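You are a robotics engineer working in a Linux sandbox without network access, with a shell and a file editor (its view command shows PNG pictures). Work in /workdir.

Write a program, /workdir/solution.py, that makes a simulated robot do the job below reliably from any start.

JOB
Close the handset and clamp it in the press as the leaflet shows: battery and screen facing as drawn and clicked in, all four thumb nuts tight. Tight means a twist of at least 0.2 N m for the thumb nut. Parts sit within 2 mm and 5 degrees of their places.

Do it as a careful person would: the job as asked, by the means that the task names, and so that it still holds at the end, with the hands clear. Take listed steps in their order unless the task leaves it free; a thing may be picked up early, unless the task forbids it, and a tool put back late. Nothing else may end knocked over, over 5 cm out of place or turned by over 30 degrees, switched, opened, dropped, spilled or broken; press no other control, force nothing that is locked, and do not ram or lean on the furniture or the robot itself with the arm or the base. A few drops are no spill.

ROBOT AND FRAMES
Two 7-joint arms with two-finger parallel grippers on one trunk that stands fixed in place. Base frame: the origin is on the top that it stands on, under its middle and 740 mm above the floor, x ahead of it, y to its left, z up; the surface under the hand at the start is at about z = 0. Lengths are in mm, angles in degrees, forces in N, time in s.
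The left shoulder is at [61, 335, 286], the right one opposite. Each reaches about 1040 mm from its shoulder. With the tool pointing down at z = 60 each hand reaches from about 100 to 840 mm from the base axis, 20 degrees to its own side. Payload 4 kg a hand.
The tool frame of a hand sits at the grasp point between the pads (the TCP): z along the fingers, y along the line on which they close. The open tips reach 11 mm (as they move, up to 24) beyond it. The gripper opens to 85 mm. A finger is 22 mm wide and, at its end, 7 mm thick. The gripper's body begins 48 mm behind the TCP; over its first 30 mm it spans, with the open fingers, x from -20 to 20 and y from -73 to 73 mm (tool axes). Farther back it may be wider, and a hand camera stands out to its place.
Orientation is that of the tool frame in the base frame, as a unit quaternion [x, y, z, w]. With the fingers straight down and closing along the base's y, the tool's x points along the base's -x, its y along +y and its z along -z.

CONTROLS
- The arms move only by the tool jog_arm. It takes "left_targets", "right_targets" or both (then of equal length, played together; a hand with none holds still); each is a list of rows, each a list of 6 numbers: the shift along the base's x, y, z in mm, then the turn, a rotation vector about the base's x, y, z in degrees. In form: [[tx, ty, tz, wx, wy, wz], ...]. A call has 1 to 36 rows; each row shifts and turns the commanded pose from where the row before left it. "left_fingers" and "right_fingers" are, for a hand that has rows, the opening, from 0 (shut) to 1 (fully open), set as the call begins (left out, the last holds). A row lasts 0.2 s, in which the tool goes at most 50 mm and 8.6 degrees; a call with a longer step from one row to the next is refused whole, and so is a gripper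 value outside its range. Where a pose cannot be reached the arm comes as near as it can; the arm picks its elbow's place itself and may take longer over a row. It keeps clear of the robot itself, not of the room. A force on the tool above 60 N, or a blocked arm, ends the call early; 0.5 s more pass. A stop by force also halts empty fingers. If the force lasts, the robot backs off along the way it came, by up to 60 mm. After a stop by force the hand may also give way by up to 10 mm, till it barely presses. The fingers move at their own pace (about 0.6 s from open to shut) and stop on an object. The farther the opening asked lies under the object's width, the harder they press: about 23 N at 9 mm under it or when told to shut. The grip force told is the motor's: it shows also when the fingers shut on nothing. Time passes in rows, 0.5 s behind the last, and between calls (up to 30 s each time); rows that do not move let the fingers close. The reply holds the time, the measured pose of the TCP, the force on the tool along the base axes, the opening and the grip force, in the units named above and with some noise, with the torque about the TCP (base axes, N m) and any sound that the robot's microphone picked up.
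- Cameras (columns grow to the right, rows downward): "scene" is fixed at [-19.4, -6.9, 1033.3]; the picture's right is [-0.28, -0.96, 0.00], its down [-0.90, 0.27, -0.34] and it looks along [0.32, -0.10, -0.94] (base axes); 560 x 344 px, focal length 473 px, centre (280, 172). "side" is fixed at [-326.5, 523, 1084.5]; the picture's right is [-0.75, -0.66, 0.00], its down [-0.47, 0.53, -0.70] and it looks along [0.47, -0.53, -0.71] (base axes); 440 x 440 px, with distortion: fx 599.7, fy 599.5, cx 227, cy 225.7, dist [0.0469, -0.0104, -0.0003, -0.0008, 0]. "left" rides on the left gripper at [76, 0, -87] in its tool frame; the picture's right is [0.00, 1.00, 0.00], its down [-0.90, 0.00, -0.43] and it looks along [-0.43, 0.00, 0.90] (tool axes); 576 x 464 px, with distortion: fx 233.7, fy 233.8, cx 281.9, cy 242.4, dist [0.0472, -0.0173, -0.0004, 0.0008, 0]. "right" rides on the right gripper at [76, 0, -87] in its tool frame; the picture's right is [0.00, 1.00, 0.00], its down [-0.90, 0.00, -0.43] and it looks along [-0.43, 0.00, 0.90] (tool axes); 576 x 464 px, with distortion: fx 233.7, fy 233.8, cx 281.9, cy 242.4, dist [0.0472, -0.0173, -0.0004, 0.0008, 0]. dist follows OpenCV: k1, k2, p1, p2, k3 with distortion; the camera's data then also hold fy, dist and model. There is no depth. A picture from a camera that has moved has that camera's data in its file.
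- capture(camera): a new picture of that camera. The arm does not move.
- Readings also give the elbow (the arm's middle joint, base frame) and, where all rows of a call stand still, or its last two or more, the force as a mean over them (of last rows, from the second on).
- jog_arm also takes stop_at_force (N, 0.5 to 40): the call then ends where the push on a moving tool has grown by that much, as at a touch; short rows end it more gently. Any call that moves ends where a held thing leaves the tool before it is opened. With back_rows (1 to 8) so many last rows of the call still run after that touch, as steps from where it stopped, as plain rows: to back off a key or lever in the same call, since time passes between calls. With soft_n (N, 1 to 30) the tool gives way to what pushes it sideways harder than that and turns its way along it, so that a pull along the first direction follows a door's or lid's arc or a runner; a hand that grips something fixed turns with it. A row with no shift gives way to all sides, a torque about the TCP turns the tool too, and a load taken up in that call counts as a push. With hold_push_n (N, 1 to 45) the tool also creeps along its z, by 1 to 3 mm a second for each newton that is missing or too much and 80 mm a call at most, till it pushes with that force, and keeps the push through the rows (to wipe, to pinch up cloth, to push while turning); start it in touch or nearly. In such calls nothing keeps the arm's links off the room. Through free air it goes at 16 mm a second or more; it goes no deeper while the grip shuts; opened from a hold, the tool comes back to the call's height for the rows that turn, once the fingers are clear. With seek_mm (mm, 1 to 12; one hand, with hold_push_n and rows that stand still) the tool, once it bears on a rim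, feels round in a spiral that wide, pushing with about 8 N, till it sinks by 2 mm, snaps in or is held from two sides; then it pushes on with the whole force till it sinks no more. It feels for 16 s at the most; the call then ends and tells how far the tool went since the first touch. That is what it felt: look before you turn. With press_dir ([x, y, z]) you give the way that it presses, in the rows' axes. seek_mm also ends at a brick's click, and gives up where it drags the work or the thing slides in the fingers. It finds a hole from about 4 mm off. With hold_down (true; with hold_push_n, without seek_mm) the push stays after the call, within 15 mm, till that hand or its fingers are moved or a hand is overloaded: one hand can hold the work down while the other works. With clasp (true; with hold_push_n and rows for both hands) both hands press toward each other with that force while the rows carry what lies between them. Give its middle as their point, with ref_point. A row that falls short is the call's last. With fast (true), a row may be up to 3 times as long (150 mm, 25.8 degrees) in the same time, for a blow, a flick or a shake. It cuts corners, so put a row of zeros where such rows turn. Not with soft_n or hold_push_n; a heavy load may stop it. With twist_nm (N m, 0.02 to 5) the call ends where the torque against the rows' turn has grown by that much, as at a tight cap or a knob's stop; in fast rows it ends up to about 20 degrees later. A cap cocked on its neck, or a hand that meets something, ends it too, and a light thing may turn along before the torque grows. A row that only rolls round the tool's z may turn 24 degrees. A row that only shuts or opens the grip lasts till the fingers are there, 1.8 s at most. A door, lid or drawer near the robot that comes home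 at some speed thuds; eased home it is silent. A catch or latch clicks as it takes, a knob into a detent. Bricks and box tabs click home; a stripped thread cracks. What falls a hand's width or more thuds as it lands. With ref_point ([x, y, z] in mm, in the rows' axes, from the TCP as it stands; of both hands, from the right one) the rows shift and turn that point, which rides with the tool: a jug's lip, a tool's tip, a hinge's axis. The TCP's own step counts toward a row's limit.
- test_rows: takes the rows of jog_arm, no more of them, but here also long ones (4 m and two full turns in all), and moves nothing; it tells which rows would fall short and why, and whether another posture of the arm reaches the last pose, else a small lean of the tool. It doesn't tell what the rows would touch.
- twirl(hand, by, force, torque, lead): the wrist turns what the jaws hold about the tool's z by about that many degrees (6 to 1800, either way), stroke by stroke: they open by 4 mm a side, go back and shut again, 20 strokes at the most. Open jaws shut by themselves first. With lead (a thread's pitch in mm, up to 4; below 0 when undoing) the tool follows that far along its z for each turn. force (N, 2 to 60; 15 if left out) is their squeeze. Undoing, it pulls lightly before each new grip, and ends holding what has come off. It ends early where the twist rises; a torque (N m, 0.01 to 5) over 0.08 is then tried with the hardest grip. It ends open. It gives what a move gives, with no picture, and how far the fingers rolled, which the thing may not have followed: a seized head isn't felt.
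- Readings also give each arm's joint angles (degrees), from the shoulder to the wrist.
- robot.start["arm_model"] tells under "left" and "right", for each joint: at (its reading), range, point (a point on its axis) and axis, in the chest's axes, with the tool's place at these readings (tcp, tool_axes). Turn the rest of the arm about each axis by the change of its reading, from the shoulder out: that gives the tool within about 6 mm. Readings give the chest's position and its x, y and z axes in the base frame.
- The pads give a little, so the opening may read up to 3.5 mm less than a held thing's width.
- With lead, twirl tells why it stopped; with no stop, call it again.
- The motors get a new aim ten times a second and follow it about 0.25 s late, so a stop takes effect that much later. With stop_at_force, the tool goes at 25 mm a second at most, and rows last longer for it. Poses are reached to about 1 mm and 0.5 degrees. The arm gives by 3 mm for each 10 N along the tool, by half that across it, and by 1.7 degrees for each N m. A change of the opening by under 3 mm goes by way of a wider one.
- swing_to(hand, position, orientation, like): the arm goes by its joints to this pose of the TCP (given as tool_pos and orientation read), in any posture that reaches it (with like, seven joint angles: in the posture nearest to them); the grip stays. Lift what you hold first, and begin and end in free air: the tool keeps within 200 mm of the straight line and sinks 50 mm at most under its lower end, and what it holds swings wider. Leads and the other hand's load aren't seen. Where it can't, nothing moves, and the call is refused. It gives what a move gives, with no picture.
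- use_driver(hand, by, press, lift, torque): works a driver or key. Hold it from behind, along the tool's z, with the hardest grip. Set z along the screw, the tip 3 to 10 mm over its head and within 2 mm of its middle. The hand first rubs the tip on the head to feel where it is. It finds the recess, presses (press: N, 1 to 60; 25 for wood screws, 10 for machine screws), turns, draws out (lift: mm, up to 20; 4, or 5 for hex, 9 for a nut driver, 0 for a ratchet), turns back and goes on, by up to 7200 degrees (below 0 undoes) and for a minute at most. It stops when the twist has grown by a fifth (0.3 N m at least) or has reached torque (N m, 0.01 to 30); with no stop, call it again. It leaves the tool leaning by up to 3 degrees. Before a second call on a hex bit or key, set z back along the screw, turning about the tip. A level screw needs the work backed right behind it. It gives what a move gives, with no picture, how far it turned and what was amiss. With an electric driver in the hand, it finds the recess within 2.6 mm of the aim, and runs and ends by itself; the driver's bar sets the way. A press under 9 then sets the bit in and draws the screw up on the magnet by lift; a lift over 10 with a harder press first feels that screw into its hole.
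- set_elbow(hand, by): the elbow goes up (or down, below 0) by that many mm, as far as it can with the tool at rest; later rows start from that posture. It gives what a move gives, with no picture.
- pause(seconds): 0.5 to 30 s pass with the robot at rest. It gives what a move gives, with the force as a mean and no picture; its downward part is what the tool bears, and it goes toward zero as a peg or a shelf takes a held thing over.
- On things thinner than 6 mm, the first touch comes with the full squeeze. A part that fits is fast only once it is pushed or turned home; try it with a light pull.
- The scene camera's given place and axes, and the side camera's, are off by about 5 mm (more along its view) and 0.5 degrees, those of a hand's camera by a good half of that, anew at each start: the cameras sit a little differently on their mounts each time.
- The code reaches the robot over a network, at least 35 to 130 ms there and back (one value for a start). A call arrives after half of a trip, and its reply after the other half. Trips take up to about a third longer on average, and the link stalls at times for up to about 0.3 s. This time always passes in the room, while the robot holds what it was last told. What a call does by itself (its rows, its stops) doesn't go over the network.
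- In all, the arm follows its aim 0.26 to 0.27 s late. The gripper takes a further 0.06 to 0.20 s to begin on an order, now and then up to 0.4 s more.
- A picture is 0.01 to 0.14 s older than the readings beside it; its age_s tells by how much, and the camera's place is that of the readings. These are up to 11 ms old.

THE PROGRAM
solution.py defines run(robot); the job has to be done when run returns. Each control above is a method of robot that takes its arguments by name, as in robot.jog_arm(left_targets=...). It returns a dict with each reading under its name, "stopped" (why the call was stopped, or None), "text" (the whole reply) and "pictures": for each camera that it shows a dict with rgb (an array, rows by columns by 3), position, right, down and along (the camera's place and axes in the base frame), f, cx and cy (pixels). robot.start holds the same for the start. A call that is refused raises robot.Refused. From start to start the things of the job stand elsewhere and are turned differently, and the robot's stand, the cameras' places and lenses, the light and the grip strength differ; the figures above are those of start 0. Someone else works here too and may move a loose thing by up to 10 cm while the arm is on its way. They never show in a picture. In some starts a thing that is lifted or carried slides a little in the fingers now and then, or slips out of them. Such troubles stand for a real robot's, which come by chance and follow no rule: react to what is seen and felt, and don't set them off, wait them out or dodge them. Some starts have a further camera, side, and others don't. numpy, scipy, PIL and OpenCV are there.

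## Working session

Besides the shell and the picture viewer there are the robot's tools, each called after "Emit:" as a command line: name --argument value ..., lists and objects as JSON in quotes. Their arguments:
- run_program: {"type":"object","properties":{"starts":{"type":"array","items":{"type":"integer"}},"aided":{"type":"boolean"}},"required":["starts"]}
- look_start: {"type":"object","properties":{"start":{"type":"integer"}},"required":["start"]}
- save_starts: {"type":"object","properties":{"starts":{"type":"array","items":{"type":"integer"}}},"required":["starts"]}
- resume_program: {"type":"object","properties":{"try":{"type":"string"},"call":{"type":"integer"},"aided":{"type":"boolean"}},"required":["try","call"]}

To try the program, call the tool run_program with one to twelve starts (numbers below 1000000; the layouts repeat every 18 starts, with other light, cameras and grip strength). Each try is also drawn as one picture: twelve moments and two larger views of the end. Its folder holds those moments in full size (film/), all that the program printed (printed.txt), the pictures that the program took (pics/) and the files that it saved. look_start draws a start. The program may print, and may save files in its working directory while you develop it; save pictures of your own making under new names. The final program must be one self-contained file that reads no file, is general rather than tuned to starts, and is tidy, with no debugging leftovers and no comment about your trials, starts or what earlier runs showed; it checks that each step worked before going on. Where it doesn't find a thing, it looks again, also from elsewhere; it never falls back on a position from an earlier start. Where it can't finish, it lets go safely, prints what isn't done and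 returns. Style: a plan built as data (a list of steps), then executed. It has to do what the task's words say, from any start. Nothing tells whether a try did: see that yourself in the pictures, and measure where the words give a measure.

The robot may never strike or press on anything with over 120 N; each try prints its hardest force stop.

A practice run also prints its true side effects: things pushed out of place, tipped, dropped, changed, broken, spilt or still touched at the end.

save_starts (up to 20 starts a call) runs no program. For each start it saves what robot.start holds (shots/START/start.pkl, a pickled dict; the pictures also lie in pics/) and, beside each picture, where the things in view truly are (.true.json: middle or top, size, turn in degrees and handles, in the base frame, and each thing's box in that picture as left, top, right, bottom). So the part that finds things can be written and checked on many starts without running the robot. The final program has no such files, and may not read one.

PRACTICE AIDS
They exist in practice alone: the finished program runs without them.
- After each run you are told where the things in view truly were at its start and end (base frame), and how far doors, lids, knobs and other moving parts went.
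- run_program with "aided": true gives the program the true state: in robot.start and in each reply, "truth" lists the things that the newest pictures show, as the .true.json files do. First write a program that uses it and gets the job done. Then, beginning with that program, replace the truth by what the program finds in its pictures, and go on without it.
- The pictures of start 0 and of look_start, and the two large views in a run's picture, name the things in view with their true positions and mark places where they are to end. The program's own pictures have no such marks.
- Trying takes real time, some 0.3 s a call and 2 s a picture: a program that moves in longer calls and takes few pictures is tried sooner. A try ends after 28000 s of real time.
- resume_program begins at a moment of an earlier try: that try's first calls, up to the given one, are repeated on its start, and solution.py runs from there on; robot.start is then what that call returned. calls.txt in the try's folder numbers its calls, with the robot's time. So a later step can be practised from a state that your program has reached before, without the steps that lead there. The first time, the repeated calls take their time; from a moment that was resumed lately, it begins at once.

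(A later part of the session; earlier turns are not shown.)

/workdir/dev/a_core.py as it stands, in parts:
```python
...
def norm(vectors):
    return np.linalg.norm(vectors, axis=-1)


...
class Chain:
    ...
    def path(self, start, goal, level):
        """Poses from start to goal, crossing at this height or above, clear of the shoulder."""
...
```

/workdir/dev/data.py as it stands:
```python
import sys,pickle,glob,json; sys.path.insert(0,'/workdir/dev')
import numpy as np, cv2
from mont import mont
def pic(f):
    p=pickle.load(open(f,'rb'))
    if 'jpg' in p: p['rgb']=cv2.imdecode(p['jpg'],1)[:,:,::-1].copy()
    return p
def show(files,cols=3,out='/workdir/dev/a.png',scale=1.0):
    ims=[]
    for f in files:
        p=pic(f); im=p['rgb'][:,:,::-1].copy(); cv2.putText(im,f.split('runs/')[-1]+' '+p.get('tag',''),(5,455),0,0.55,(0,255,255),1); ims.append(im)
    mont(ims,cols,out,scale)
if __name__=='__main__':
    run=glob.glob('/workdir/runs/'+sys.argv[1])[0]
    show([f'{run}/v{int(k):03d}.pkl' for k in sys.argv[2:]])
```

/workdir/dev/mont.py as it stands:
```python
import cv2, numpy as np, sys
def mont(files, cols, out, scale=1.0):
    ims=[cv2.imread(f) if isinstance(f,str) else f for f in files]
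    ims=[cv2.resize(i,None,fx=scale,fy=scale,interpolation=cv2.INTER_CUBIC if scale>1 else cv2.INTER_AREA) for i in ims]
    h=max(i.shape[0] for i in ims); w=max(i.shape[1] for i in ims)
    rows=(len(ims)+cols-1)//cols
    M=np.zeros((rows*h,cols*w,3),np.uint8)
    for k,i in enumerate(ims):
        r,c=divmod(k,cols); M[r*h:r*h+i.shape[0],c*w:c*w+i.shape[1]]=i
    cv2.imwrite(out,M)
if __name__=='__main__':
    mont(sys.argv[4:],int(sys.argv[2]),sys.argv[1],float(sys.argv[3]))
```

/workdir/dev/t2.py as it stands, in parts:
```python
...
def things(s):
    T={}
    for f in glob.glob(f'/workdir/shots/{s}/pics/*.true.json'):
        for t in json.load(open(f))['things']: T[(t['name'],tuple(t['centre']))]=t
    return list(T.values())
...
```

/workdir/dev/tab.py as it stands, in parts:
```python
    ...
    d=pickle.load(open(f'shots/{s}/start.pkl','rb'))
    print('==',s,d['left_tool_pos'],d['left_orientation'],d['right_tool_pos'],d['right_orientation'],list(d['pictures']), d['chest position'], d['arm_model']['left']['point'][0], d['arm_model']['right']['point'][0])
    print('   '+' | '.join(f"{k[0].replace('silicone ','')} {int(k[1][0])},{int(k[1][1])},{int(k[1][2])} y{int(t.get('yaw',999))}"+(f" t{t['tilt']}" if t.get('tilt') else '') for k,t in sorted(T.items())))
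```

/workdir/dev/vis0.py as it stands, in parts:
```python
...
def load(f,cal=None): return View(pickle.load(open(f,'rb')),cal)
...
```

```bash
cd /workdir; sed -n '19,200p' runs/012_start6/log.txt | grep -A1 -B2 -E 'capture' | grep -v '^--' | cut -c1-190 | sed 's/gap[0-9.]* F\[[^]]*\] Tz[-0-9.]*//' | head -60
```

```text
  #19 jog_a targ=9 t36/25 [277.5, -60.8, 98.4] h-70.0 tilt0.1  J[  49   24   -3  122    2   34 -123] E[ 178 -203  669] 
  #20 capture v008 cal
  #21 jog_a targ=9 fing=71 t39/27 [230.1, 13.8, 83.8] h0.1 tilt0.3  J[ 48  31 -21 116  19  36 -82] E[ 208 -172  643] 
  #22 set_e by=300 t41/27 [230.0, 13.6, 83.4] h0.1 tilt0.2  J[ 56  30 -10 116   9  35 -72] E[ 180 -158  651] 
  #23 capture v009 hover blue pad
   want [ 63.6  29.6   0.  116.2   0.   34.2 -63.6]
  #26 jog_a targ=4 fing=71 t44/30 [375.7, 13.9, 83.5] h-0.1 tilt0.3  J[ 41  37 -10 100   9  43 -56] E[ 257 -170  620] 
  #27 set_e by=300 t45/30 [375.2, 13.8, 82.8] h-0.1 tilt0.4  J[ 41  37 -10 100   9  43 -56] E[ 257 -170  620] 
  #28 capture v010 hover open handset
   want [ 47.3  37.1   0.   99.8   0.   43.1 -47.3]
  #31 jog_a targ=5 fing=45 t50/33 [305.4, 182.2, 87.1] h0.2 tilt0.3  J[ 60  48  -8  77   7  56 -69] E[223 -64 573] 
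  #32 set_e by=300 t50/33 [305.6, 181.8, 87.3] h0.2 tilt0.5  J[ 60  47  -8  77   7  56 -69] E[219 -66 569] 
  #33 capture v011 hover battery
   want [ 64.4  46.7   0.   77.9   0.   55.4 -64.4]
  #36 jog_a targ=3 fing=71 t54/36 [232.0, 106.5, 81.8] h0.1 tilt0.2  J[ 62  38  -9 100   8  43 -75] E[ 185 -104  618] 
  #37 set_e by=300 t55/36 [232.0, 106.4, 81.8] h0.1 tilt0.2  J[ 62  38  -9 100   8  43 -75] E[ 185 -104  618] 
  #38 capture v012 hover screen
   want [ 68.5  37.    0.  100.1   0.   42.9 -68.5]
  #41 jog_a targ=4 fing=71 t59/39 [377.3, 104.7, 80.8] h0.1 tilt0.3  J[ 48  45  -9  85   8  51 -60] E[ 259 -112  589] 
  #42 set_e by=300 t60/39 [377.2, 104.9, 80.8] h0.1 tilt0.3  J[ 48  45  -9  85   8  51 -60] E[ 259 -112  589] 
  #43 capture v013 hover red pad
   want [ 53.8  44.1   0.   84.6   0.   51.3 -53.8]
  #46 jog_a targ=9 fing=32 t65/43 [80.3, -58.9, 68.7] h-15.5 tilt26.7  J[ 32  35 -33 136 -21  22 -56] E[ 267 -206  633] 
  #47 set_e by=300 t66/43 [80.1, -58.6, 68.5] h-15.4 tilt26.8  J[ 45  31 -15 137 -42  27 -34] E[ 216 -182  647] 
  #48 capture v014 hover sleeve
   want [ 55.7  29.6   0.  136.9 -50.5  33.7 -23.3]
  #51 jog_a targ=12 fing=32 t72/47 [411.9, -374.3, 82.8] h-90.0 tilt0.4  J[ 14  29  30 123 -25  34 -57] E[ 259 -286  654] 
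  #52 set_e by=300 t73/48 [412.1, -374.4, 82.9] h-90.1 tilt0.4  J[  7  27  19 123 -17  32 -66] E[ 254 -312  665] 
  #53 capture v015 hover sleeve
   want [ -7.2  27.    0.  121.6   0.   31.4 -82.8]
  #56 jog_a targ=29 fing=32 t82/53 [160.4, -103.3, 77.9] h59.9 tilt0.3  J[ 51  21 -19 140  18  22 -26] E[ 160 -218  678] 
  #57 set_e by=300 t83/54 [160.5, -103.3, 77.9] h59.7 tilt0.3  J[ 51  21 -19 140  18  22 -26] E[ 160 -218  678] 
  #58 capture v016 hover sleeve
   want [ 66.1  19.4   0.  140.5   0.   20.1  -6.2]
  #61 jog_a targ=15 fing=32 t89/57 [327.9, -386.4, 82.2] h-15.2 tilt0.1  J[-13  21  -2 136   1  24  -4] E[ 205 -368  682] 
  #62 set_e by=300 t90/57 [328.0, -386.1, 82.4] h-15.1 tilt0.0  J[-13  20  -1 136   1  24  -4] E[ 202 -370  681] 
  #63 capture v017 hover sleeve
   want [-12.3  20.3   0.  135.9   0.   23.8  -2.7]
  #66 jog_a targ=3 fing=40 t93/60 [370.6, -287.5, 97.2] h0.2 tilt0.3  J[  1  22  -8 128   5  31 -13] E[ 215 -334  674] 
  #67 set_e by=300 t94/60 [370.8, -287.8, 97.1] h0.2 tilt0.3  J[  1  22  -8 128   5  31 -13] E[ 215 -334  674] 
  #68 capture v018 hover clear plate
   want [  7.   21.6   0.  127.7   0.   30.8  -7.1]
  #71 jog_a targ=13 fing=44 t98/63 [115.8, -176.9, 73.0] h75.6 tilt20.3  J[ 50  29 -28 137  20  39 -20] E[ 195 -178  658] 
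  #72 set_e by=300 t100/64 [116.4, -176.9, 72.8] h75.2 tilt20.2  J[ 56  27 -19 138  14  38 -13] E[ 170 -174  661] 
  #73 capture v019 hover thumb nut
   want [ 71.7  25.6   0.  138.5   1.9  35.9   1.5]
  #76 jog_a targ=2 fing=44 t102/66 [86.7, -115.4, 72.8] h75.3 tilt14.0  J[ 64  27 -21 133  12  36 -20] E[ 146 -162  660] 
  #77 set_e by=300 t104/67 [86.6, -116.1, 72.9] h75.3 tilt14.0  J[ 81  25   1 134  -3  35  -2] E[  93 -153  667] 
  #78 capture v020 hover thumb nut
   want [ 80.5  25.    0.  133.9  -2.3  35.1  -3.4]
  #81 jog_a targ=6 fing=44 t108/69 [213.7, -224.9, 75.4] h30.2 tilt20.5  J[ 44  27  14 134 -10  41   9] E[ 203 -200  660] 
  #82 set_e by=300 t108/70 [213.7, -224.3, 75.6] h30.4 tilt20.4  J[ 44  27  15 134 -10  41   9] E[ 200 -204  660] 
  #83 capture v021 hover thumb nut
   want [ 32.5  26.2   0.  134.   -1.3  39.9  -1.3]
  #86 jog_a targ=6 fing=44 t112/73 [120.0, -47.5, 73.5] h15.3 tilt0.2  J[ 92  24  18 134 -18  24 -44] E[  62 -159  671] 
  #87 set_e by=300 t113/73 [120.2, -47.6, 73.8] h15.3 tilt0.3  J[ 91  24  18 134 -18  24 -44] E[  65 -158  672] 
  #88 capture v022 hover thumb nut
   want [ 78.1  22.8   0.  133.8   0.   23.4 -63.1]
```

```bash
cd /workdir; python - <<'E'
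import sys; sys.path.insert(0,'dev')
from data import *
show(['runs/012_start0/v%03d.pkl'%k for k in (15,16,22)]+['runs/012_start1/v%03d.pkl'%k for k in (9,16,17)]+['runs/012_start3/v021.pkl','runs/012_start6/v014.pkl','runs/012_start6/v018.pkl'])
E
```

```text
(no output)
```

View /workdir/dev/a.png

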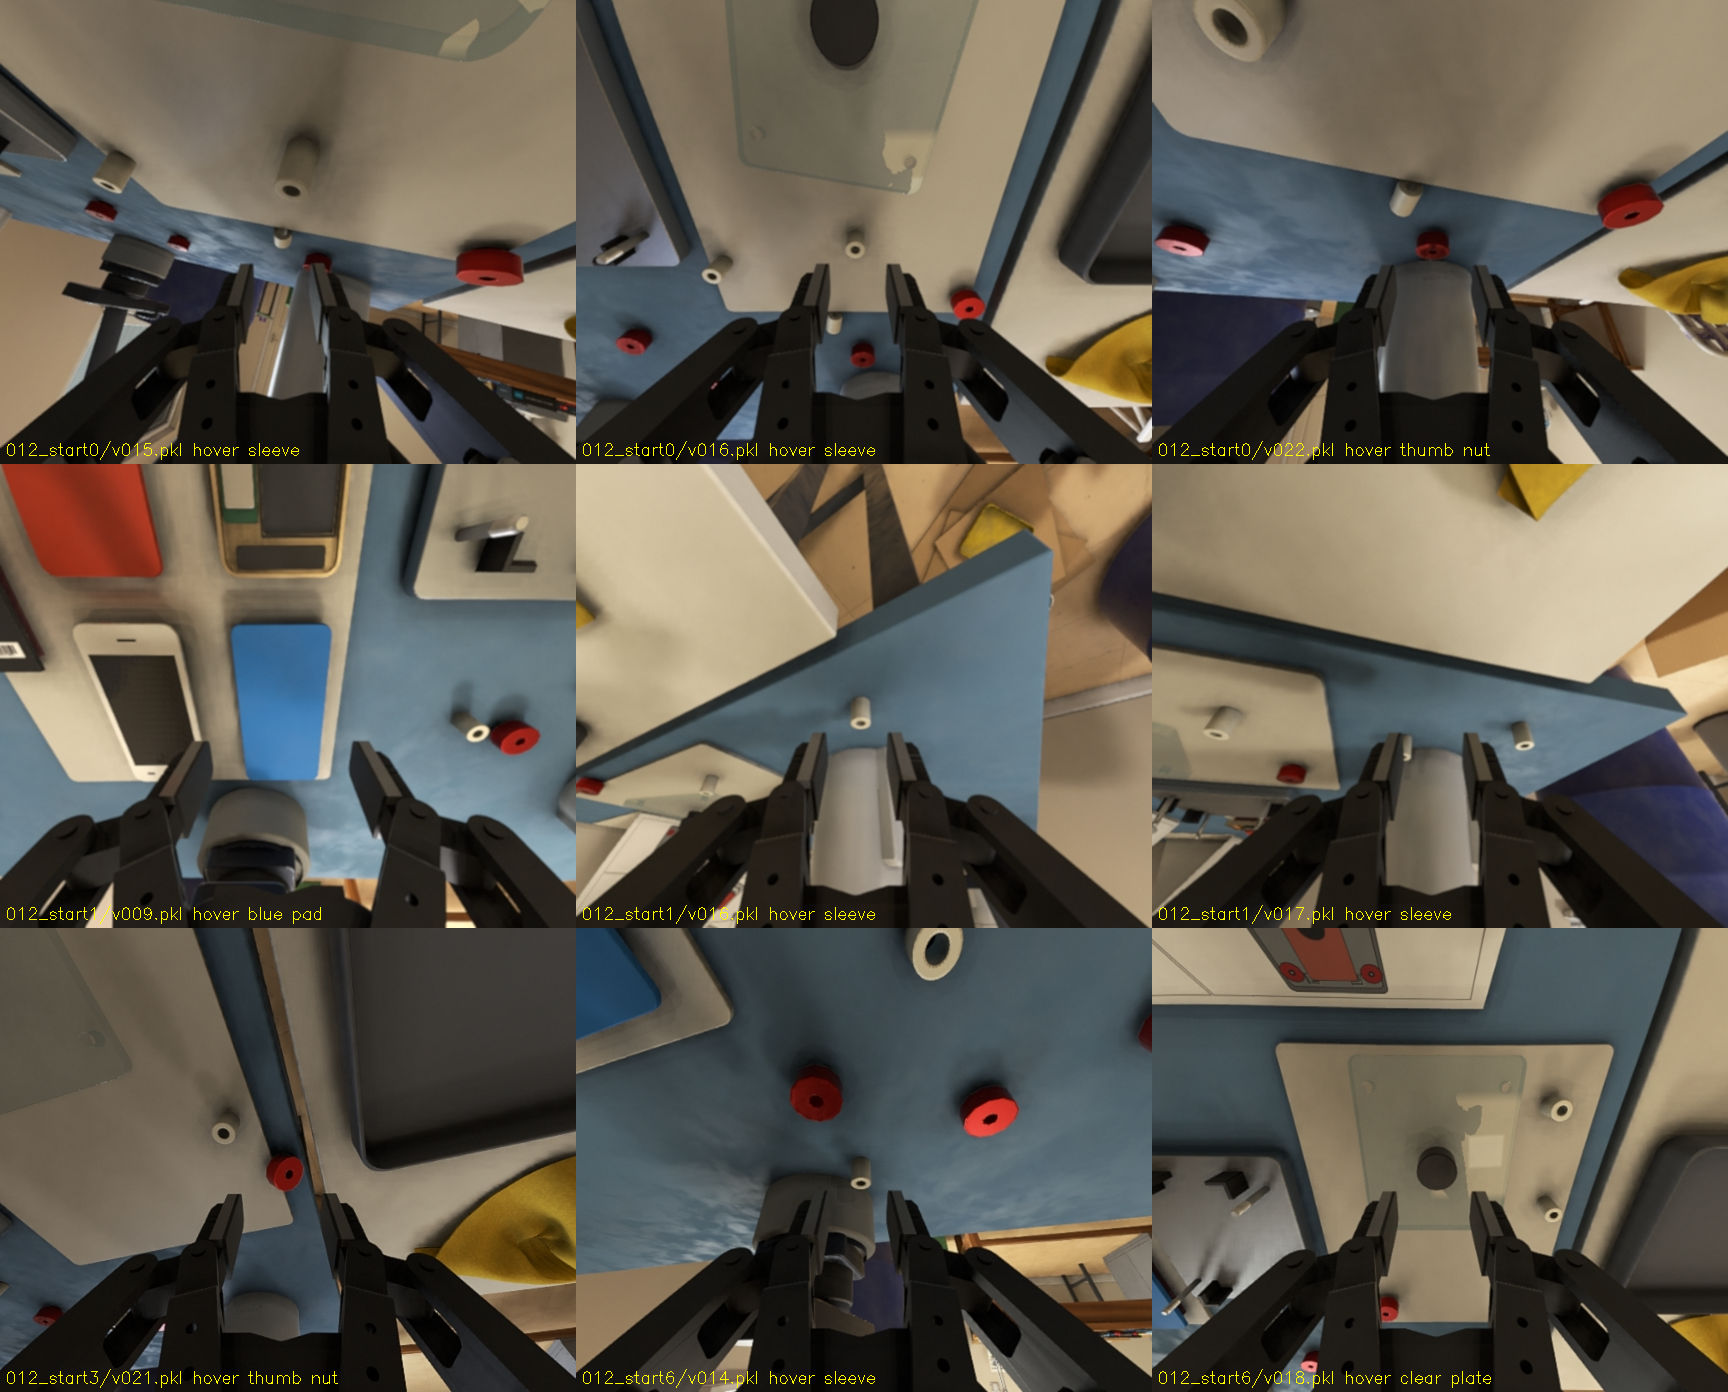

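```bash
cd /workdir; cat > dev/moved.py <<'E'
import sys; sys.path.insert(0,'/workdir/dev')
from data import *
for run in sorted(sum([glob.glob('/workdir/runs/'+a) for a in sys.argv[1:]],[])):
    T=pickle.load(open(run+'/things.pkl','rb')); seen=set(); last={}
    for f in sorted(glob.glob(run+'/v*.pkl')):
        p=pickle.load(open(f,'rb'))
        for t in p['truth']:
            k=(t['name'],tuple(t['centre']))
            if not any(q['name']==t['name'] and np.linalg.norm(np.subtract(q['centre'],t['centre']))<3 for q in T) and k not in seen and t['name'] not in('parts board','leaflet') and any(q['name']==t['name'] for q in T):
                seen.add(k); print(run[-12:],f[-8:],p['tag'],p['read']['clock'],p['read']['right_tool_pos'],k,t['yaw'],'| prev',prev)
        prev=(p['tag'],p['read']['clock'],p['read']['right_tool_pos'],[t['centre'] for t in p['truth'] if 'sleeve' in t['name']])
E
python dev/moved.py '012*'
```

```text
s/012_start0 v020.pkl hover thumb nut 96.2 [112.4, -122.2, 73.1] ('stop sleeve', (262.0, -231.0, 15.0)) 74.0 | prev ('hover thumb nut', 87.6, [240.3, -409.3, 80.5], [[262.0, -195.0, 15.0], [194.0, -283.0, 7.0], [286.0, -304.0, 15.0], [447.0, -417.0, 10.0]])
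s/012_start1 v016.pkl hover sleeve 79.0 [-12.7, -464.2, 70.9] ('stop sleeve', (93.0, -387.0, 10.0)) -29.0 | prev ('hover sleeve', 71.7, [235.5, -411.6, 80.3], [[129.0, -162.0, 10.0], [221.0, -403.0, 15.0], [3.0, -433.0, 10.0], [80.0, -445.0, 10.0]])
```

Emit:
run_program --starts '[2,4,8,9,10,11,12,13,14,15,16,17]' --aided true

```text
start 2: the program ran to its end; ended at 101 s after 91 calls; force stops 0; side effects: none; picture: runs/013_start2/film.png
truly, at the start (base frame, mm): press base middle [345.0, -105.0, 25.0], turned -90.0 degrees; blue silicone pad middle [280.0, 15.0, 16.0], turned -90.0 degrees; red silicone pad middle [427.0, 105.0, 17.0], turned -90.0 degrees; open handset middle [427.0, 15.0, 17.0], turned -90.0 degrees; press plate middle [423.0, -290.0, 22.0], turned -90.0 degrees; stop sleeve middle [465.0, -101.0, 10.0], turned -85.0 degrees; stop sleeve middle [345.0, -384.0, 15.0], turned -23.0 degrees; stop sleeve middle [188.0, -134.0, 10.0], turned 162.0 degrees; stop sleeve middle [231.0, -89.0, 10.0], turned 86.0 degrees; long battery middle [353.0, 180.0, 16.0], turned -90.0 degrees; new screen middle [280.0, 105.0, 16.0], turned -90.0 degrees; thumb nut middle [152.0, -236.0, 8.0], turned 83.0 degrees; thumb nut middle [117.0, -103.0, 8.0], turned -161.0 degrees; thumb nut middle [185.0, -82.0, 8.0], turned 17.0 degrees; thumb nut middle [240.0, -293.0, 13.0], turned -108.0 degrees; leaflet middle [614.0, -105.0, 133.0], turned -90.0 degrees
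truly, at the end (base frame, mm): press base middle [345.0, -105.0, 25.0], turned -90.0 degrees; blue silicone pad middle [280.0, 15.0, 16.0], turned -90.0 degrees; red silicone pad middle [427.0, 105.0, 17.0], turned -90.0 degrees; open handset middle [427.0, 15.0, 17.0], turned -90.0 degrees; press plate middle [423.0, -290.0, 22.0], turned -90.0 degrees; stop sleeve middle [465.0, -101.0, 10.0], turned -85.0 degrees; stop sleeve middle [345.0, -384.0, 15.0], turned -23.0 degrees; stop sleeve middle [188.0, -134.0, 10.0], turned 162.0 degrees; stop sleeve middle [231.0, -89.0, 10.0], turned 86.0 degrees; long battery middle [353.0, 180.0, 16.0], turned -90.0 degrees; new screen middle [280.0, 105.0, 16.0], turned -90.0 degrees; thumb nut middle [152.0, -236.0, 8.0], turned 83.0 degrees; thumb nut middle [117.0, -103.0, 8.0], turned -161.0 degrees; thumb nut middle [185.0, -82.0, 8.0], turned 17.0 degrees; thumb nut middle [240.0, -293.0, 13.0], turned -108.0 degrees; parts board middle [353.0, 87.0, 7.0], turned -90.0 degrees

start 4: the program ran to its end; ended at 101 s after 91 calls; force stops 0; side effects: none; picture: runs/013_start4/film.png
truly, at the start (base frame, mm): press base middle [345.0, -105.0, 25.0], turned -90.0 degrees; blue silicone pad middle [239.0, 31.0, 16.0], turned -89.0 degrees; red silicone pad middle [384.0, 123.0, 17.0], turned -89.0 degrees; open handset middle [386.0, 33.0, 17.0], turned -89.0 degrees; press plate middle [423.0, -290.0, 22.0], turned -90.0 degrees; stop sleeve middle [187.0, -47.0, 10.0], turned -109.0 degrees; stop sleeve middle [218.0, -87.0, 10.0], turned -148.0 degrees; stop sleeve middle [184.0, -322.0, 10.0], turned 92.0 degrees; stop sleeve middle [114.0, -391.0, 10.0], turned -77.0 degrees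; long battery middle [309.0, 197.0, 16.0], turned -89.0 degrees; new screen middle [237.0, 121.0, 16.0], turned -89.0 degrees; thumb nut middle [304.0, -343.0, 13.0], turned -162.0 degrees; thumb nut middle [101.0, -176.0, 8.0], turned -21.0 degrees; thumb nut middle [296.0, -284.0, 13.0], turned -8.0 degrees; thumb nut middle [110.0, -115.0, 8.0], turned -92.0 degrees; parts board middle [353.0, -295.0, 3.0], turned -90.0 degrees
truly, at the end (base frame, mm): press base middle [345.0, -105.0, 25.0], turned -90.0 degrees; blue silicone pad middle [239.0, 31.0, 16.0], turned -89.0 degrees; red silicone pad middle [384.0, 123.0, 17.0], turned -89.0 degrees; open handset middle [386.0, 33.0, 17.0], turned -89.0 degrees; press plate middle [423.0, -290.0, 22.0], turned -90.0 degrees; stop sleeve middle [187.0, -47.0, 10.0], turned -109.0 degrees; stop sleeve middle [218.0, -87.0, 10.0], turned -148.0 degrees; stop sleeve middle [184.0, -322.0, 10.0], turned 92.0 degrees; stop sleeve middle [114.0, -391.0, 10.0], turned -77.0 degrees; long battery middle [309.0, 197.0, 16.0], turned -89.0 degrees; new screen middle [237.0, 121.0, 16.0], turned -89.0 degrees; thumb nut middle [304.0, -343.0, 13.0], turned -162.0 degrees; thumb nut middle [101.0, -176.0, 8.0], turned -21.0 degrees; thumb nut middle [296.0, -284.0, 13.0], turned -8.0 degrees; thumb nut middle [110.0, -115.0, 8.0], turned -92.0 degrees; parts board middle [353.0, -295.0, 3.0], turned -90.0 degrees

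start 8: the program ran to its end; ended at 107 s after 91 calls; force stops 0; side effects: none; picture: runs/013_start8/film.png
truly, at the start (base frame, mm): press base middle [345.0, -55.0, 25.0], turned -90.0 degrees; blue silicone pad middle [253.0, 91.0, 16.0], turned -93.0 degrees; red silicone pad middle [405.0, 173.0, 17.0], turned -93.0 degrees; open handset middle [400.0, 83.0, 17.0], turned -93.0 degrees; press plate middle [370.0, -206.0, 22.0], turned 77.0 degrees; stop sleeve middle [98.0, -241.0, 10.0], turned -19.0 degrees; stop sleeve middle [367.0, -329.0, 15.0], turned -114.0 degrees; stop sleeve middle [145.0, -186.0, 10.0], turned -32.0 degrees; stop sleeve middle [108.0, -198.0, 10.0], turned -123.0 degrees; long battery middle [336.0, 252.0, 16.0], turned -93.0 degrees; new screen middle [259.0, 181.0, 16.0], turned -93.0 degrees; thumb nut middle [485.0, -133.0, 13.0], turned 114.0 degrees; thumb nut middle [260.0, -244.0, 13.0], turned -174.0 degrees; thumb nut middle [480.0, -9.0, 8.0], turned 100.0 degrees; thumb nut middle [171.0, -93.0, 8.0], turned 27.0 degrees; parts board middle [331.0, 159.0, 7.0], turned -93.0 degrees
truly, at the end (base frame, mm): press base middle [345.0, -55.0, 25.0], turned -90.0 degrees; blue silicone pad middle [253.0, 91.0, 16.0], turned -93.0 degrees; red silicone pad middle [405.0, 173.0, 17.0], turned -93.0 degrees; open handset middle [400.0, 83.0, 17.0], turned -93.0 degrees; press plate middle [370.0, -206.0, 22.0], turned 77.0 degrees; stop sleeve middle [98.0, -241.0, 10.0], turned -19.0 degrees; stop sleeve middle [367.0, -329.0, 15.0], turned -114.0 degrees; stop sleeve middle [145.0, -186.0, 10.0], turned -32.0 degrees; stop sleeve middle [108.0, -198.0, 10.0], turned -123.0 degrees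; long battery middle [336.0, 252.0, 16.0], turned -93.0 degrees; new screen middle [259.0, 181.0, 16.0], turned -93.0 degrees; thumb nut middle [485.0, -133.0, 13.0], turned 114.0 degrees; thumb nut middle [260.0, -244.0, 13.0], turned -174.0 degrees; thumb nut middle [480.0, -9.0, 8.0], turned 100.0 degrees; thumb nut middle [171.0, -93.0, 8.0], turned 27.0 degrees; parts board middle [353.0, -245.0, 3.0], turned -90.0 degrees

start 9: the program ran to its end; ended at 111 s after 91 calls; force stops 0; side effects: none; picture: runs/013_start9/film.png
truly, at the start (base frame, mm): press base middle [295.0, -55.0, 25.0], turned -90.0 degrees; blue silicone pad middle [206.0, 69.0, 16.0], turned -89.0 degrees; red silicone pad middle [351.0, 162.0, 17.0], turned -89.0 degrees; open handset middle [353.0, 72.0, 17.0], turned -89.0 degrees; press plate middle [373.0, -240.0, 22.0], turned -90.0 degrees; stop sleeve middle [437.0, -15.0, 10.0], turned -161.0 degrees; stop sleeve middle [432.0, -138.0, 15.0], turned 107.0 degrees; stop sleeve middle [269.0, -227.0, 15.0], turned 69.0 degrees; stop sleeve middle [21.0, -255.0, 10.0], turned -77.0 degrees; long battery middle [275.0, 235.0, 16.0], turned -89.0 degrees; new screen middle [204.0, 159.0, 16.0], turned -89.0 degrees; thumb nut middle [419.0, -73.0, 8.0], turned -12.0 degrees; thumb nut middle [176.0, -91.0, 8.0], turned -89.0 degrees; thumb nut middle [94.0, -149.0, 8.0], turned 176.0 degrees; thumb nut middle [128.0, -52.0, 8.0], turned 150.0 degrees; leaflet middle [564.0, -55.0, 133.0], turned -90.0 degrees
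truly, at the end (base frame, mm): press base middle [295.0, -55.0, 25.0], turned -90.0 degrees; blue silicone pad middle [206.0, 69.0, 16.0], turned -89.0 degrees; red silicone pad middle [351.0, 162.0, 17.0], turned -89.0 degrees; open handset middle [353.0, 72.0, 17.0], turned -89.0 degrees; press plate middle [373.0, -240.0, 22.0], turned -90.0 degrees; stop sleeve middle [437.0, -15.0, 10.0], turned -161.0 degrees; stop sleeve middle [432.0, -138.0, 15.0], turned 107.0 degrees; stop sleeve middle [269.0, -227.0, 15.0], turned 69.0 degrees; stop sleeve middle [21.0, -255.0, 10.0], turned -77.0 degrees; long battery middle [275.0, 235.0, 16.0], turned -89.0 degrees; new screen middle [204.0, 159.0, 16.0], turned -89.0 degrees; thumb nut middle [419.0, -73.0, 8.0], turned -12.0 degrees; thumb nut middle [176.0, -91.0, 8.0], turned -89.0 degrees; thumb nut middle [94.0, -149.0, 8.0], turned 176.0 degrees; thumb nut middle [128.0, -52.0, 8.0], turned 150.0 degrees; parts board middle [303.0, -245.0, 3.0], turned -90.0 degrees

start 10: the program ran to its end; ended at 101 s after 91 calls; force stops 0; side effects: none; picture: runs/013_start10/film.png
truly, at the start (base frame, mm): press base middle [345.0, -55.0, 25.0], turned -90.0 degrees; blue silicone pad middle [280.0, 65.0, 16.0], turned -90.0 degrees; red silicone pad middle [427.0, 155.0, 17.0], turned -90.0 degrees; open handset middle [427.0, 65.0, 17.0], turned -90.0 degrees; press plate middle [423.0, -240.0, 22.0], turned -90.0 degrees; stop sleeve middle [268.0, -214.0, 15.0], turned -164.0 degrees; stop sleeve middle [193.0, -94.0, 10.0], turned 41.0 degrees; stop sleeve middle [161.0, -57.0, 10.0], turned -142.0 degrees; stop sleeve middle [304.0, -260.0, 15.0], turned 113.0 degrees;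 long battery middle [353.0, 230.0, 16.0], turned -90.0 degrees; new screen middle [280.0, 155.0, 16.0], turned -90.0 degrees; thumb nut middle [475.0, -58.0, 8.0], turned 71.0 degrees; thumb nut middle [119.0, 39.0, 8.0], turned 62.0 degrees; thumb nut middle [256.0, -154.0, 13.0], turned 88.0 degrees; thumb nut middle [353.0, -336.0, 13.0], turned -125.0 degrees; leaflet middle [614.0, -55.0, 133.0], turned -90.0 degrees
truly, at the end (base frame, mm): press base middle [345.0, -55.0, 25.0], turned -90.0 degrees; blue silicone pad middle [280.0, 65.0, 16.0], turned -90.0 degrees; red silicone pad middle [427.0, 155.0, 17.0], turned -90.0 degrees; open handset middle [427.0, 65.0, 17.0], turned -90.0 degrees; press plate middle [423.0, -240.0, 22.0], turned -90.0 degrees; stop sleeve middle [268.0, -214.0, 15.0], turned -164.0 degrees; stop sleeve middle [193.0, -94.0, 10.0], turned 41.0 degrees; stop sleeve middle [161.0, -57.0, 10.0], turned -142.0 degrees; stop sleeve middle [304.0, -260.0, 15.0], turned 113.0 degrees; long battery middle [353.0, 230.0, 16.0], turned -90.0 degrees; new screen middle [280.0, 155.0, 16.0], turned -90.0 degrees; thumb nut middle [475.0, -58.0, 8.0], turned 71.0 degrees; thumb nut middle [119.0, 39.0, 8.0], turned 62.0 degrees; thumb nut middle [256.0, -154.0, 13.0], turned 88.0 degrees; thumb nut middle [353.0, -336.0, 13.0], turned -125.0 degrees; parts board middle [353.0, 137.0, 7.0], turned -90.0 degrees

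start 11: the program ran to its end; ended at 107 s after 91 calls; force stops 0; side effects: none; picture: runs/013_start11/film.png
truly, at the start (base frame, mm): press base middle [345.0, -105.0, 25.0], turned -90.0 degrees; blue silicone pad middle [240.0, 23.0, 16.0], turned -90.0 degrees; red silicone pad middle [387.0, 112.0, 17.0], turned -90.0 degrees; open handset middle [387.0, 22.0, 17.0], turned -90.0 degrees; press plate middle [417.0, -354.0, 22.0], turned 28.0 degrees; stop sleeve middle [108.0, -168.0, 10.0], turned 142.0 degrees; stop sleeve middle [390.0, -226.0, 15.0], turned 57.0 degrees; stop sleeve middle [241.0, -195.0, 15.0], turned -75.0 degrees; stop sleeve middle [438.0, -201.0, 15.0], turned 88.0 degrees; long battery middle [314.0, 188.0, 16.0], turned -90.0 degrees; new screen middle [240.0, 113.0, 16.0], turned -90.0 degrees; thumb nut middle [211.0, -84.0, 8.0], turned -36.0 degrees; thumb nut middle [302.0, -379.0, 13.0], turned -82.0 degrees; thumb nut middle [202.0, -412.0, 10.0], turned -138.0 degrees; thumb nut middle [110.0, -220.0, 8.0], turned 70.0 degrees; leaflet middle [614.0, -105.0, 133.0], turned -90.0 degrees
truly, at the end (base frame, mm): press base middle [345.0, -105.0, 25.0], turned -90.0 degrees; blue silicone pad middle [240.0, 23.0, 16.0], turned -90.0 degrees; red silicone pad middle [387.0, 112.0, 17.0], turned -90.0 degrees; open handset middle [387.0, 22.0, 17.0], turned -90.0 degrees; press plate middle [417.0, -354.0, 22.0], turned 28.0 degrees; stop sleeve middle [108.0, -168.0, 10.0], turned 142.0 degrees; stop sleeve middle [390.0, -226.0, 15.0], turned 57.0 degrees; stop sleeve middle [241.0, -195.0, 15.0], turned -75.0 degrees; stop sleeve middle [438.0, -201.0, 15.0], turned 88.0 degrees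; long battery middle [314.0, 188.0, 16.0], turned -90.0 degrees; new screen middle [240.0, 113.0, 16.0], turned -90.0 degrees; thumb nut middle [211.0, -84.0, 8.0], turned -36.0 degrees; thumb nut middle [302.0, -379.0, 13.0], turned -82.0 degrees; thumb nut middle [202.0, -412.0, 10.0], turned -138.0 degrees; thumb nut middle [110.0, -220.0, 8.0], turned 70.0 degrees; parts board middle [353.0, -295.0, 3.0], turned -90.0 degrees

start 12: the program ran to its end; ended at 112 s after 91 calls; force stops 0; side effects: none; picture: runs/013_start12/film.png
truly, at the start (base frame, mm): press base middle [345.0, -55.0, 25.0], turned -90.0 degrees; blue silicone pad middle [231.0, 83.0, 16.0], turned -94.0 degrees; red silicone pad middle [384.0, 163.0, 17.0], turned -94.0 degrees; open handset middle [378.0, 73.0, 17.0], turned -94.0 degrees; press plate middle [419.0, -302.0, 22.0], turned -180.0 degrees; stop sleeve middle [298.0, -368.0, 7.0], turned 178.0 degrees; stop sleeve middle [225.0, -279.0, 15.0], turned 107.0 degrees; stop sleeve middle [476.0, -56.0, 10.0], turned 130.0 degrees; stop sleeve middle [311.0, -191.0, 15.0], turned 104.0 degrees; long battery middle [315.0, 243.0, 16.0], turned -94.0 degrees; new screen middle [237.0, 173.0, 16.0], turned -94.0 degrees; thumb nut middle [134.0, -98.0, 8.0], turned 89.0 degrees; thumb nut middle [271.0, -314.0, 13.0], turned 57.0 degrees; thumb nut middle [240.0, -175.0, 13.0], turned 7.0 degrees; thumb nut middle [77.0, -250.0, 8.0], turned 20.0 degrees; leaflet middle [614.0, -55.0, 133.0], turned -90.0 degrees
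truly, at the end (base frame, mm): press base middle [345.0, -55.0, 25.0], turned -90.0 degrees; blue silicone pad middle [231.0, 83.0, 16.0], turned -94.0 degrees; red silicone pad middle [384.0, 163.0, 17.0], turned -94.0 degrees; open handset middle [378.0, 73.0, 17.0], turned -94.0 degrees; press plate middle [419.0, -302.0, 22.0], turned -180.0 degrees; stop sleeve middle [298.0, -368.0, 7.0], turned 178.0 degrees; stop sleeve middle [225.0, -279.0, 15.0], turned 107.0 degrees; stop sleeve middle [476.0, -56.0, 10.0], turned 130.0 degrees; stop sleeve middle [311.0, -191.0, 15.0], turned 104.0 degrees; long battery middle [315.0, 243.0, 16.0], turned -94.0 degrees; new screen middle [237.0, 173.0, 16.0], turned -94.0 degrees; thumb nut middle [134.0, -98.0, 8.0], turned 89.0 degrees; thumb nut middle [271.0, -314.0, 13.0], turned 57.0 degrees; thumb nut middle [240.0, -175.0, 13.0], turned 7.0 degrees; thumb nut middle [77.0, -250.0, 8.0], turned 20.0 degrees; parts board middle [353.0, -245.0, 3.0], turned -90.0 degrees

start 13: the program ran to its end; ended at 111 s after 91 calls; force stops 0; side effects: none; picture: runs/013_start13/film.png
truly, at the start (base frame, mm): press base middle [295.0, -55.0, 25.0], turned -90.0 degrees; blue silicone pad middle [230.0, 65.0, 16.0], turned -90.0 degrees; red silicone pad middle [377.0, 155.0, 17.0], turned -90.0 degrees; open handset middle [377.0, 65.0, 17.0], turned -90.0 degrees; press plate middle [361.0, -313.0, 22.0], turned 8.0 degrees; stop sleeve middle [105.0, -164.0, 10.0], turned 103.0 degrees; stop sleeve middle [209.0, -183.0, 15.0], turned 42.0 degrees; stop sleeve middle [114.0, -128.0, 10.0], turned 147.0 degrees; stop sleeve middle [296.0, -156.0, 15.0], turned 108.0 degrees; long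 battery middle [303.0, 230.0, 16.0], turned -90.0 degrees; new screen middle [230.0, 155.0, 16.0], turned -90.0 degrees; thumb nut middle [88.0, -46.0, 8.0], turned 47.0 degrees; thumb nut middle [257.0, -195.0, 13.0], turned -73.0 degrees; thumb nut middle [159.0, -85.0, 8.0], turned -46.0 degrees; thumb nut middle [232.0, -284.0, 13.0], turned -155.0 degrees; leaflet middle [567.0, -71.0, 133.0], turned -90.0 degrees
truly, at the end (base frame, mm): press base middle [295.0, -55.0, 25.0], turned -90.0 degrees; blue silicone pad middle [230.0, 65.0, 16.0], turned -90.0 degrees; red silicone pad middle [377.0, 155.0, 17.0], turned -90.0 degrees; open handset middle [377.0, 65.0, 17.0], turned -90.0 degrees; press plate middle [361.0, -313.0, 22.0], turned 8.0 degrees; stop sleeve middle [105.0, -164.0, 10.0], turned 103.0 degrees; stop sleeve middle [209.0, -183.0, 15.0], turned 42.0 degrees; stop sleeve middle [114.0, -128.0, 10.0], turned 147.0 degrees; stop sleeve middle [296.0, -156.0, 15.0], turned 108.0 degrees; long battery middle [303.0, 230.0, 16.0], turned -90.0 degrees; new screen middle [230.0, 155.0, 16.0], turned -90.0 degrees; thumb nut middle [88.0, -46.0, 8.0], turned 47.0 degrees; thumb nut middle [257.0, -195.0, 13.0], turned -73.0 degrees; thumb nut middle [159.0, -85.0, 8.0], turned -46.0 degrees; thumb nut middle [232.0, -284.0, 13.0], turned -155.0 degrees; parts board middle [303.0, 137.0, 7.0], turned -90.0 degrees

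start 14: the program ran to its end; ended at 110 s after 91 calls; force stops 0; side effects: none; picture: runs/013_start14/film.png
truly, at the start (base frame, mm): press base middle [345.0, -105.0, 25.0], turned -90.0 degrees; blue silicone pad middle [274.0, 23.0, 16.0], turned -91.0 degrees; red silicone pad middle [422.0, 112.0, 17.0], turned -91.0 degrees; open handset middle [421.0, 22.0, 17.0], turned -91.0 degrees; press plate middle [389.0, -300.0, 22.0], turned 0.0 degrees; stop sleeve middle [218.0, -109.0, 10.0], turned 7.0 degrees; stop sleeve middle [106.0, -206.0, 10.0], turned 140.0 degrees; stop sleeve middle [98.0, -138.0, 10.0], turned 26.0 degrees; stop sleeve middle [204.0, -389.0, 15.0], turned -121.0 degrees; long battery middle [348.0, 188.0, 16.0], turned -91.0 degrees; new screen middle [275.0, 113.0, 16.0], turned -91.0 degrees; thumb nut middle [228.0, -252.0, 13.0], turned 11.0 degrees; thumb nut middle [127.0, -44.0, 8.0], turned 53.0 degrees; thumb nut middle [139.0, -132.0, 8.0], turned -26.0 degrees; thumb nut middle [298.0, -337.0, 13.0], turned -140.0 degrees; parts board middle [347.0, 95.0, 7.0], turned -91.0 degrees
truly, at the end (base frame, mm): press base middle [345.0, -105.0, 25.0], turned -90.0 degrees; blue silicone pad middle [274.0, 23.0, 16.0], turned -91.0 degrees; red silicone pad middle [422.0, 112.0, 17.0], turned -91.0 degrees; open handset middle [421.0, 22.0, 17.0], turned -91.0 degrees; press plate middle [389.0, -300.0, 22.0], turned 0.0 degrees; stop sleeve middle [218.0, -109.0, 10.0], turned 7.0 degrees; stop sleeve middle [106.0, -206.0, 10.0], turned 140.0 degrees; stop sleeve middle [98.0, -138.0, 10.0], turned 26.0 degrees; stop sleeve middle [204.0, -389.0, 15.0], turned -121.0 degrees; long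 battery middle [348.0, 188.0, 16.0], turned -91.0 degrees; new screen middle [275.0, 113.0, 16.0], turned -91.0 degrees; thumb nut middle [228.0, -252.0, 13.0], turned 11.0 degrees; thumb nut middle [127.0, -44.0, 8.0], turned 53.0 degrees; thumb nut middle [163.0, -217.0, 8.0], turned -26.0 degrees; thumb nut middle [298.0, -337.0, 13.0], turned -140.0 degrees; parts board middle [347.0, 95.0, 7.0], turned -91.0 degrees

start 15: the program ran to its end; ended at 109 s after 91 calls; force stops 0; side effects: none; picture: runs/013_start15/film.png
truly, at the start (base frame, mm): press base middle [345.0, -205.0, 25.0], turned -90.0 degrees; blue silicone pad middle [190.0, -81.0, 16.0], turned -88.0 degrees; red silicone pad middle [333.0, 14.0, 17.0], turned -88.0 degrees; open handset middle [336.0, -76.0, 17.0], turned -88.0 degrees; press plate middle [409.0, -436.0, 22.0], turned -165.0 degrees; stop sleeve middle [236.0, -197.0, 10.0], turned 31.0 degrees; stop sleeve middle [455.0, -203.0, 10.0], turned -61.0 degrees; stop sleeve middle [257.0, -411.0, 15.0], turned -7.0 degrees; stop sleeve middle [134.0, -443.0, 10.0], turned -42.0 degrees; long battery middle [256.0, 87.0, 16.0], turned -88.0 degrees; new screen middle [186.0, 9.0, 16.0], turned -88.0 degrees; thumb nut middle [463.0, -108.0, 8.0], turned 54.0 degrees; thumb nut middle [172.0, -236.0, 8.0], turned 146.0 degrees; thumb nut middle [215.0, -334.0, 13.0], turned 176.0 degrees; thumb nut middle [122.0, -396.0, 8.0], turned 59.0 degrees; parts board middle [260.0, -6.0, 7.0], turned -88.0 degrees
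truly, at the end (base frame, mm): press base middle [345.0, -205.0, 25.0], turned -90.0 degrees; blue silicone pad middle [190.0, -81.0, 16.0], turned -88.0 degrees; red silicone pad middle [333.0, 14.0, 17.0], turned -88.0 degrees; open handset middle [336.0, -76.0, 17.0], turned -88.0 degrees; press plate middle [409.0, -436.0, 22.0], turned -165.0 degrees; stop sleeve middle [236.0, -197.0, 10.0], turned 31.0 degrees; stop sleeve middle [455.0, -203.0, 10.0], turned -61.0 degrees; stop sleeve middle [257.0, -411.0, 15.0], turned -7.0 degrees; stop sleeve middle [176.0, -362.0, 10.0], turned -41.0 degrees; long battery middle [256.0, 87.0, 16.0], turned -88.0 degrees; new screen middle [186.0, 9.0, 16.0], turned -88.0 degrees; thumb nut middle [463.0, -108.0, 8.0], turned 54.0 degrees; thumb nut middle [172.0, -236.0, 8.0], turned 146.0 degrees; thumb nut middle [215.0, -334.0, 13.0], turned 176.0 degrees; thumb nut middle [122.0, -396.0, 8.0], turned 59.0 degrees; parts board middle [353.0, -395.0, 3.0], turned -90.0 degrees

start 16: the program ran to its end; ended at 109 s after 91 calls; force stops 0; side effects: none; picture: runs/013_start16/film.png
truly, at the start (base frame, mm): press base middle [345.0, -405.0, 25.0], turned -90.0 degrees; blue silicone pad middle [237.0, -261.0, 16.0], turned -91.0 degrees; red silicone pad middle [386.0, -174.0, 17.0], turned -91.0 degrees; open handset middle [384.0, -264.0, 17.0], turned -91.0 degrees; press plate middle [418.0, -648.0, 22.0], turned 93.0 degrees; stop sleeve middle [132.0, -579.0, 10.0], turned -157.0 degrees; stop sleeve middle [451.0, -361.0, 10.0], turned 92.0 degrees; stop sleeve middle [185.0, -608.0, 10.0], turned -86.0 degrees; stop sleeve middle [143.0, -436.0, 10.0], turned 88.0 degrees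; long battery middle [313.0, -97.0, 16.0], turned -91.0 degrees; new screen middle [239.0, -171.0, 16.0], turned -91.0 degrees; thumb nut middle [303.0, -510.0, 13.0], turned 33.0 degrees; thumb nut middle [99.0, -679.0, 8.0], turned -4.0 degrees; thumb nut middle [111.0, -500.0, 8.0], turned 114.0 degrees; thumb nut middle [210.0, -432.0, 8.0], turned -59.0 degrees; yellow polishing cloth middle [137.0, -954.0, 14.0], its own corners [[160.0, -939.0, 1.0], [153.0, -1043.0, 1.0], [219.0, -1009.0, 30.0], [139.0, -811.0, 1.0]], 29% lying open
truly, at the end (base frame, mm): press base middle [345.0, -405.0, 25.0], turned -90.0 degrees; blue silicone pad middle [237.0, -261.0, 16.0], turned -91.0 degrees; red silicone pad middle [386.0, -174.0, 17.0], turned -91.0 degrees; open handset middle [384.0, -264.0, 17.0], turned -91.0 degrees; press plate middle [418.0, -648.0, 22.0], turned 93.0 degrees; stop sleeve middle [132.0, -579.0, 10.0], turned -157.0 degrees; stop sleeve middle [451.0, -361.0, 10.0], turned 92.0 degrees; stop sleeve middle [185.0, -608.0, 10.0], turned -86.0 degrees; stop sleeve middle [143.0, -436.0, 10.0], turned 88.0 degrees; long battery middle [313.0, -97.0, 16.0], turned -91.0 degrees; new screen middle [239.0, -171.0, 16.0], turned -91.0 degrees; thumb nut middle [303.0, -510.0, 13.0], turned 33.0 degrees; thumb nut middle [99.0, -679.0, 8.0], turned -4.0 degrees; thumb nut middle [111.0, -500.0, 8.0], turned 114.0 degrees; thumb nut middle [210.0, -432.0, 8.0], turned -59.0 degrees; parts board middle [353.0, -595.0, 3.0], turned -90.0 degrees

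start 17: the program ran to its end; ended at 107 s after 91 calls; force stops 0; side effects: none; picture: runs/013_start17/film.png
truly, at the start (base frame, mm): press base middle [345.0, -105.0, 25.0], turned -90.0 degrees; blue silicone pad middle [253.0, 39.0, 16.0], turned -94.0 degrees; red silicone pad middle [406.0, 118.0, 17.0], turned -94.0 degrees; open handset middle [400.0, 28.0, 17.0], turned -94.0 degrees; press plate middle [411.0, -375.0, 22.0], turned 100.0 degrees; stop sleeve middle [151.0, -171.0, 10.0], turned 70.0 degrees; stop sleeve middle [171.0, -275.0, 10.0], turned -125.0 degrees; stop sleeve middle [154.0, -338.0, 10.0], turned -8.0 degrees; stop sleeve middle [424.0, -280.0, 15.0], turned 142.0 degrees; long battery middle [338.0, 198.0, 16.0], turned -94.0 degrees; new screen middle [259.0, 129.0, 16.0], turned -94.0 degrees; thumb nut middle [111.0, -193.0, 8.0], turned 94.0 degrees; thumb nut middle [483.0, -185.0, 13.0], turned 118.0 degrees; thumb nut middle [197.0, -188.0, 10.0], turned 161.0 degrees; thumb nut middle [286.0, -268.0, 13.0], turned -104.0 degrees; parts board middle [353.0, -295.0, 3.0], turned -90.0 degrees
truly, at the end (base frame, mm): press base middle [345.0, -105.0, 25.0], turned -90.0 degrees; blue silicone pad middle [253.0, 39.0, 16.0], turned -94.0 degrees; red silicone pad middle [406.0, 118.0, 17.0], turned -94.0 degrees; open handset middle [400.0, 28.0, 17.0], turned -94.0 degrees; press plate middle [411.0, -375.0, 22.0], turned 100.0 degrees; stop sleeve middle [151.0, -171.0, 10.0], turned 70.0 degrees; stop sleeve middle [171.0, -275.0, 10.0], turned -125.0 degrees; stop sleeve middle [154.0, -338.0, 10.0], turned -8.0 degrees; stop sleeve middle [424.0, -280.0, 15.0], turned 142.0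 degrees; long battery middle [338.0, 198.0, 16.0], turned -94.0 degrees; new screen middle [259.0, 129.0, 16.0], turned -94.0 degrees; thumb nut middle [111.0, -193.0, 8.0], turned 94.0 degrees; thumb nut middle [483.0, -185.0, 13.0], turned 118.0 degrees; thumb nut middle [197.0, -188.0, 10.0], turned 161.0 degrees; thumb nut middle [286.0, -268.0, 13.0], turned -104.0 degrees; parts board middle [353.0, -295.0, 3.0], turned -90.0 degrees
```

```bash
cd /workdir; python dev/moved.py '013*'; grep -h FAIL runs/013*/log.txt; tail -qn1 runs/013*/log.txt | cut -c1-50
```

```text
/013_start14 v021.pkl hover thumb nut 99.6 [145.2, -123.5, 74.3] ('thumb nut', (163.0, -217.0, 8.0)) -26.0 | prev ('hover thumb nut', 94.6, [126.3, -46.3, 73.9], [[218.0, -109.0, 10.0], [106.0, -206.0, 10.0], [98.0, -138.0, 10.0], [204.0, -389.0, 15.0]])
/013_start15 v018.pkl hover clear plate 83.5 [410.5, -435.7, 98.3] ('stop sleeve', (176.0, -362.0, 10.0)) -41.0 | prev ('hover sleeve', 78.1, [150.2, -472.9, 71.1], [[236.0, -197.0, 10.0], [455.0, -203.0, 10.0], [257.0, -411.0, 15.0], [134.0, -443.0, 10.0]])
  #91 jog_a targ=9 t101/82 [346.5, -55.4, 198.6] h
  #91 jog_a targ=9 t107/87 [345.0, -104.5, 201.3] 
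  #91 jog_a targ=11 t112/90 [342.5, -53.3, 197.2] 
  #91 jog_a targ=7 t111/91 [296.4, -55.0, 200.3] h
  #91 jog_a targ=7 t110/87 [349.0, -104.6, 203.4] 
  #91 jog_a targ=9 t109/84 [345.5, -205.9, 199.7] 
  #91 jog_a targ=5 t108/84 [344.3, -404.9, 201.2] 
  #91 jog_a targ=6 t107/81 [344.9, -103.9, 199.4] 
  #91 jog_a targ=7 t101/79 [344.5, -105.5, 199.5] 
  #91 jog_a targ=10 t101/82 [345.9, -104.3, 200.0]
  #91 jog_a targ=9 t107/84 [345.3, -54.6, 198.7] h
  #91 jog_a targ=14 t112/87 [295.4, -55.6, 198.4] 
```

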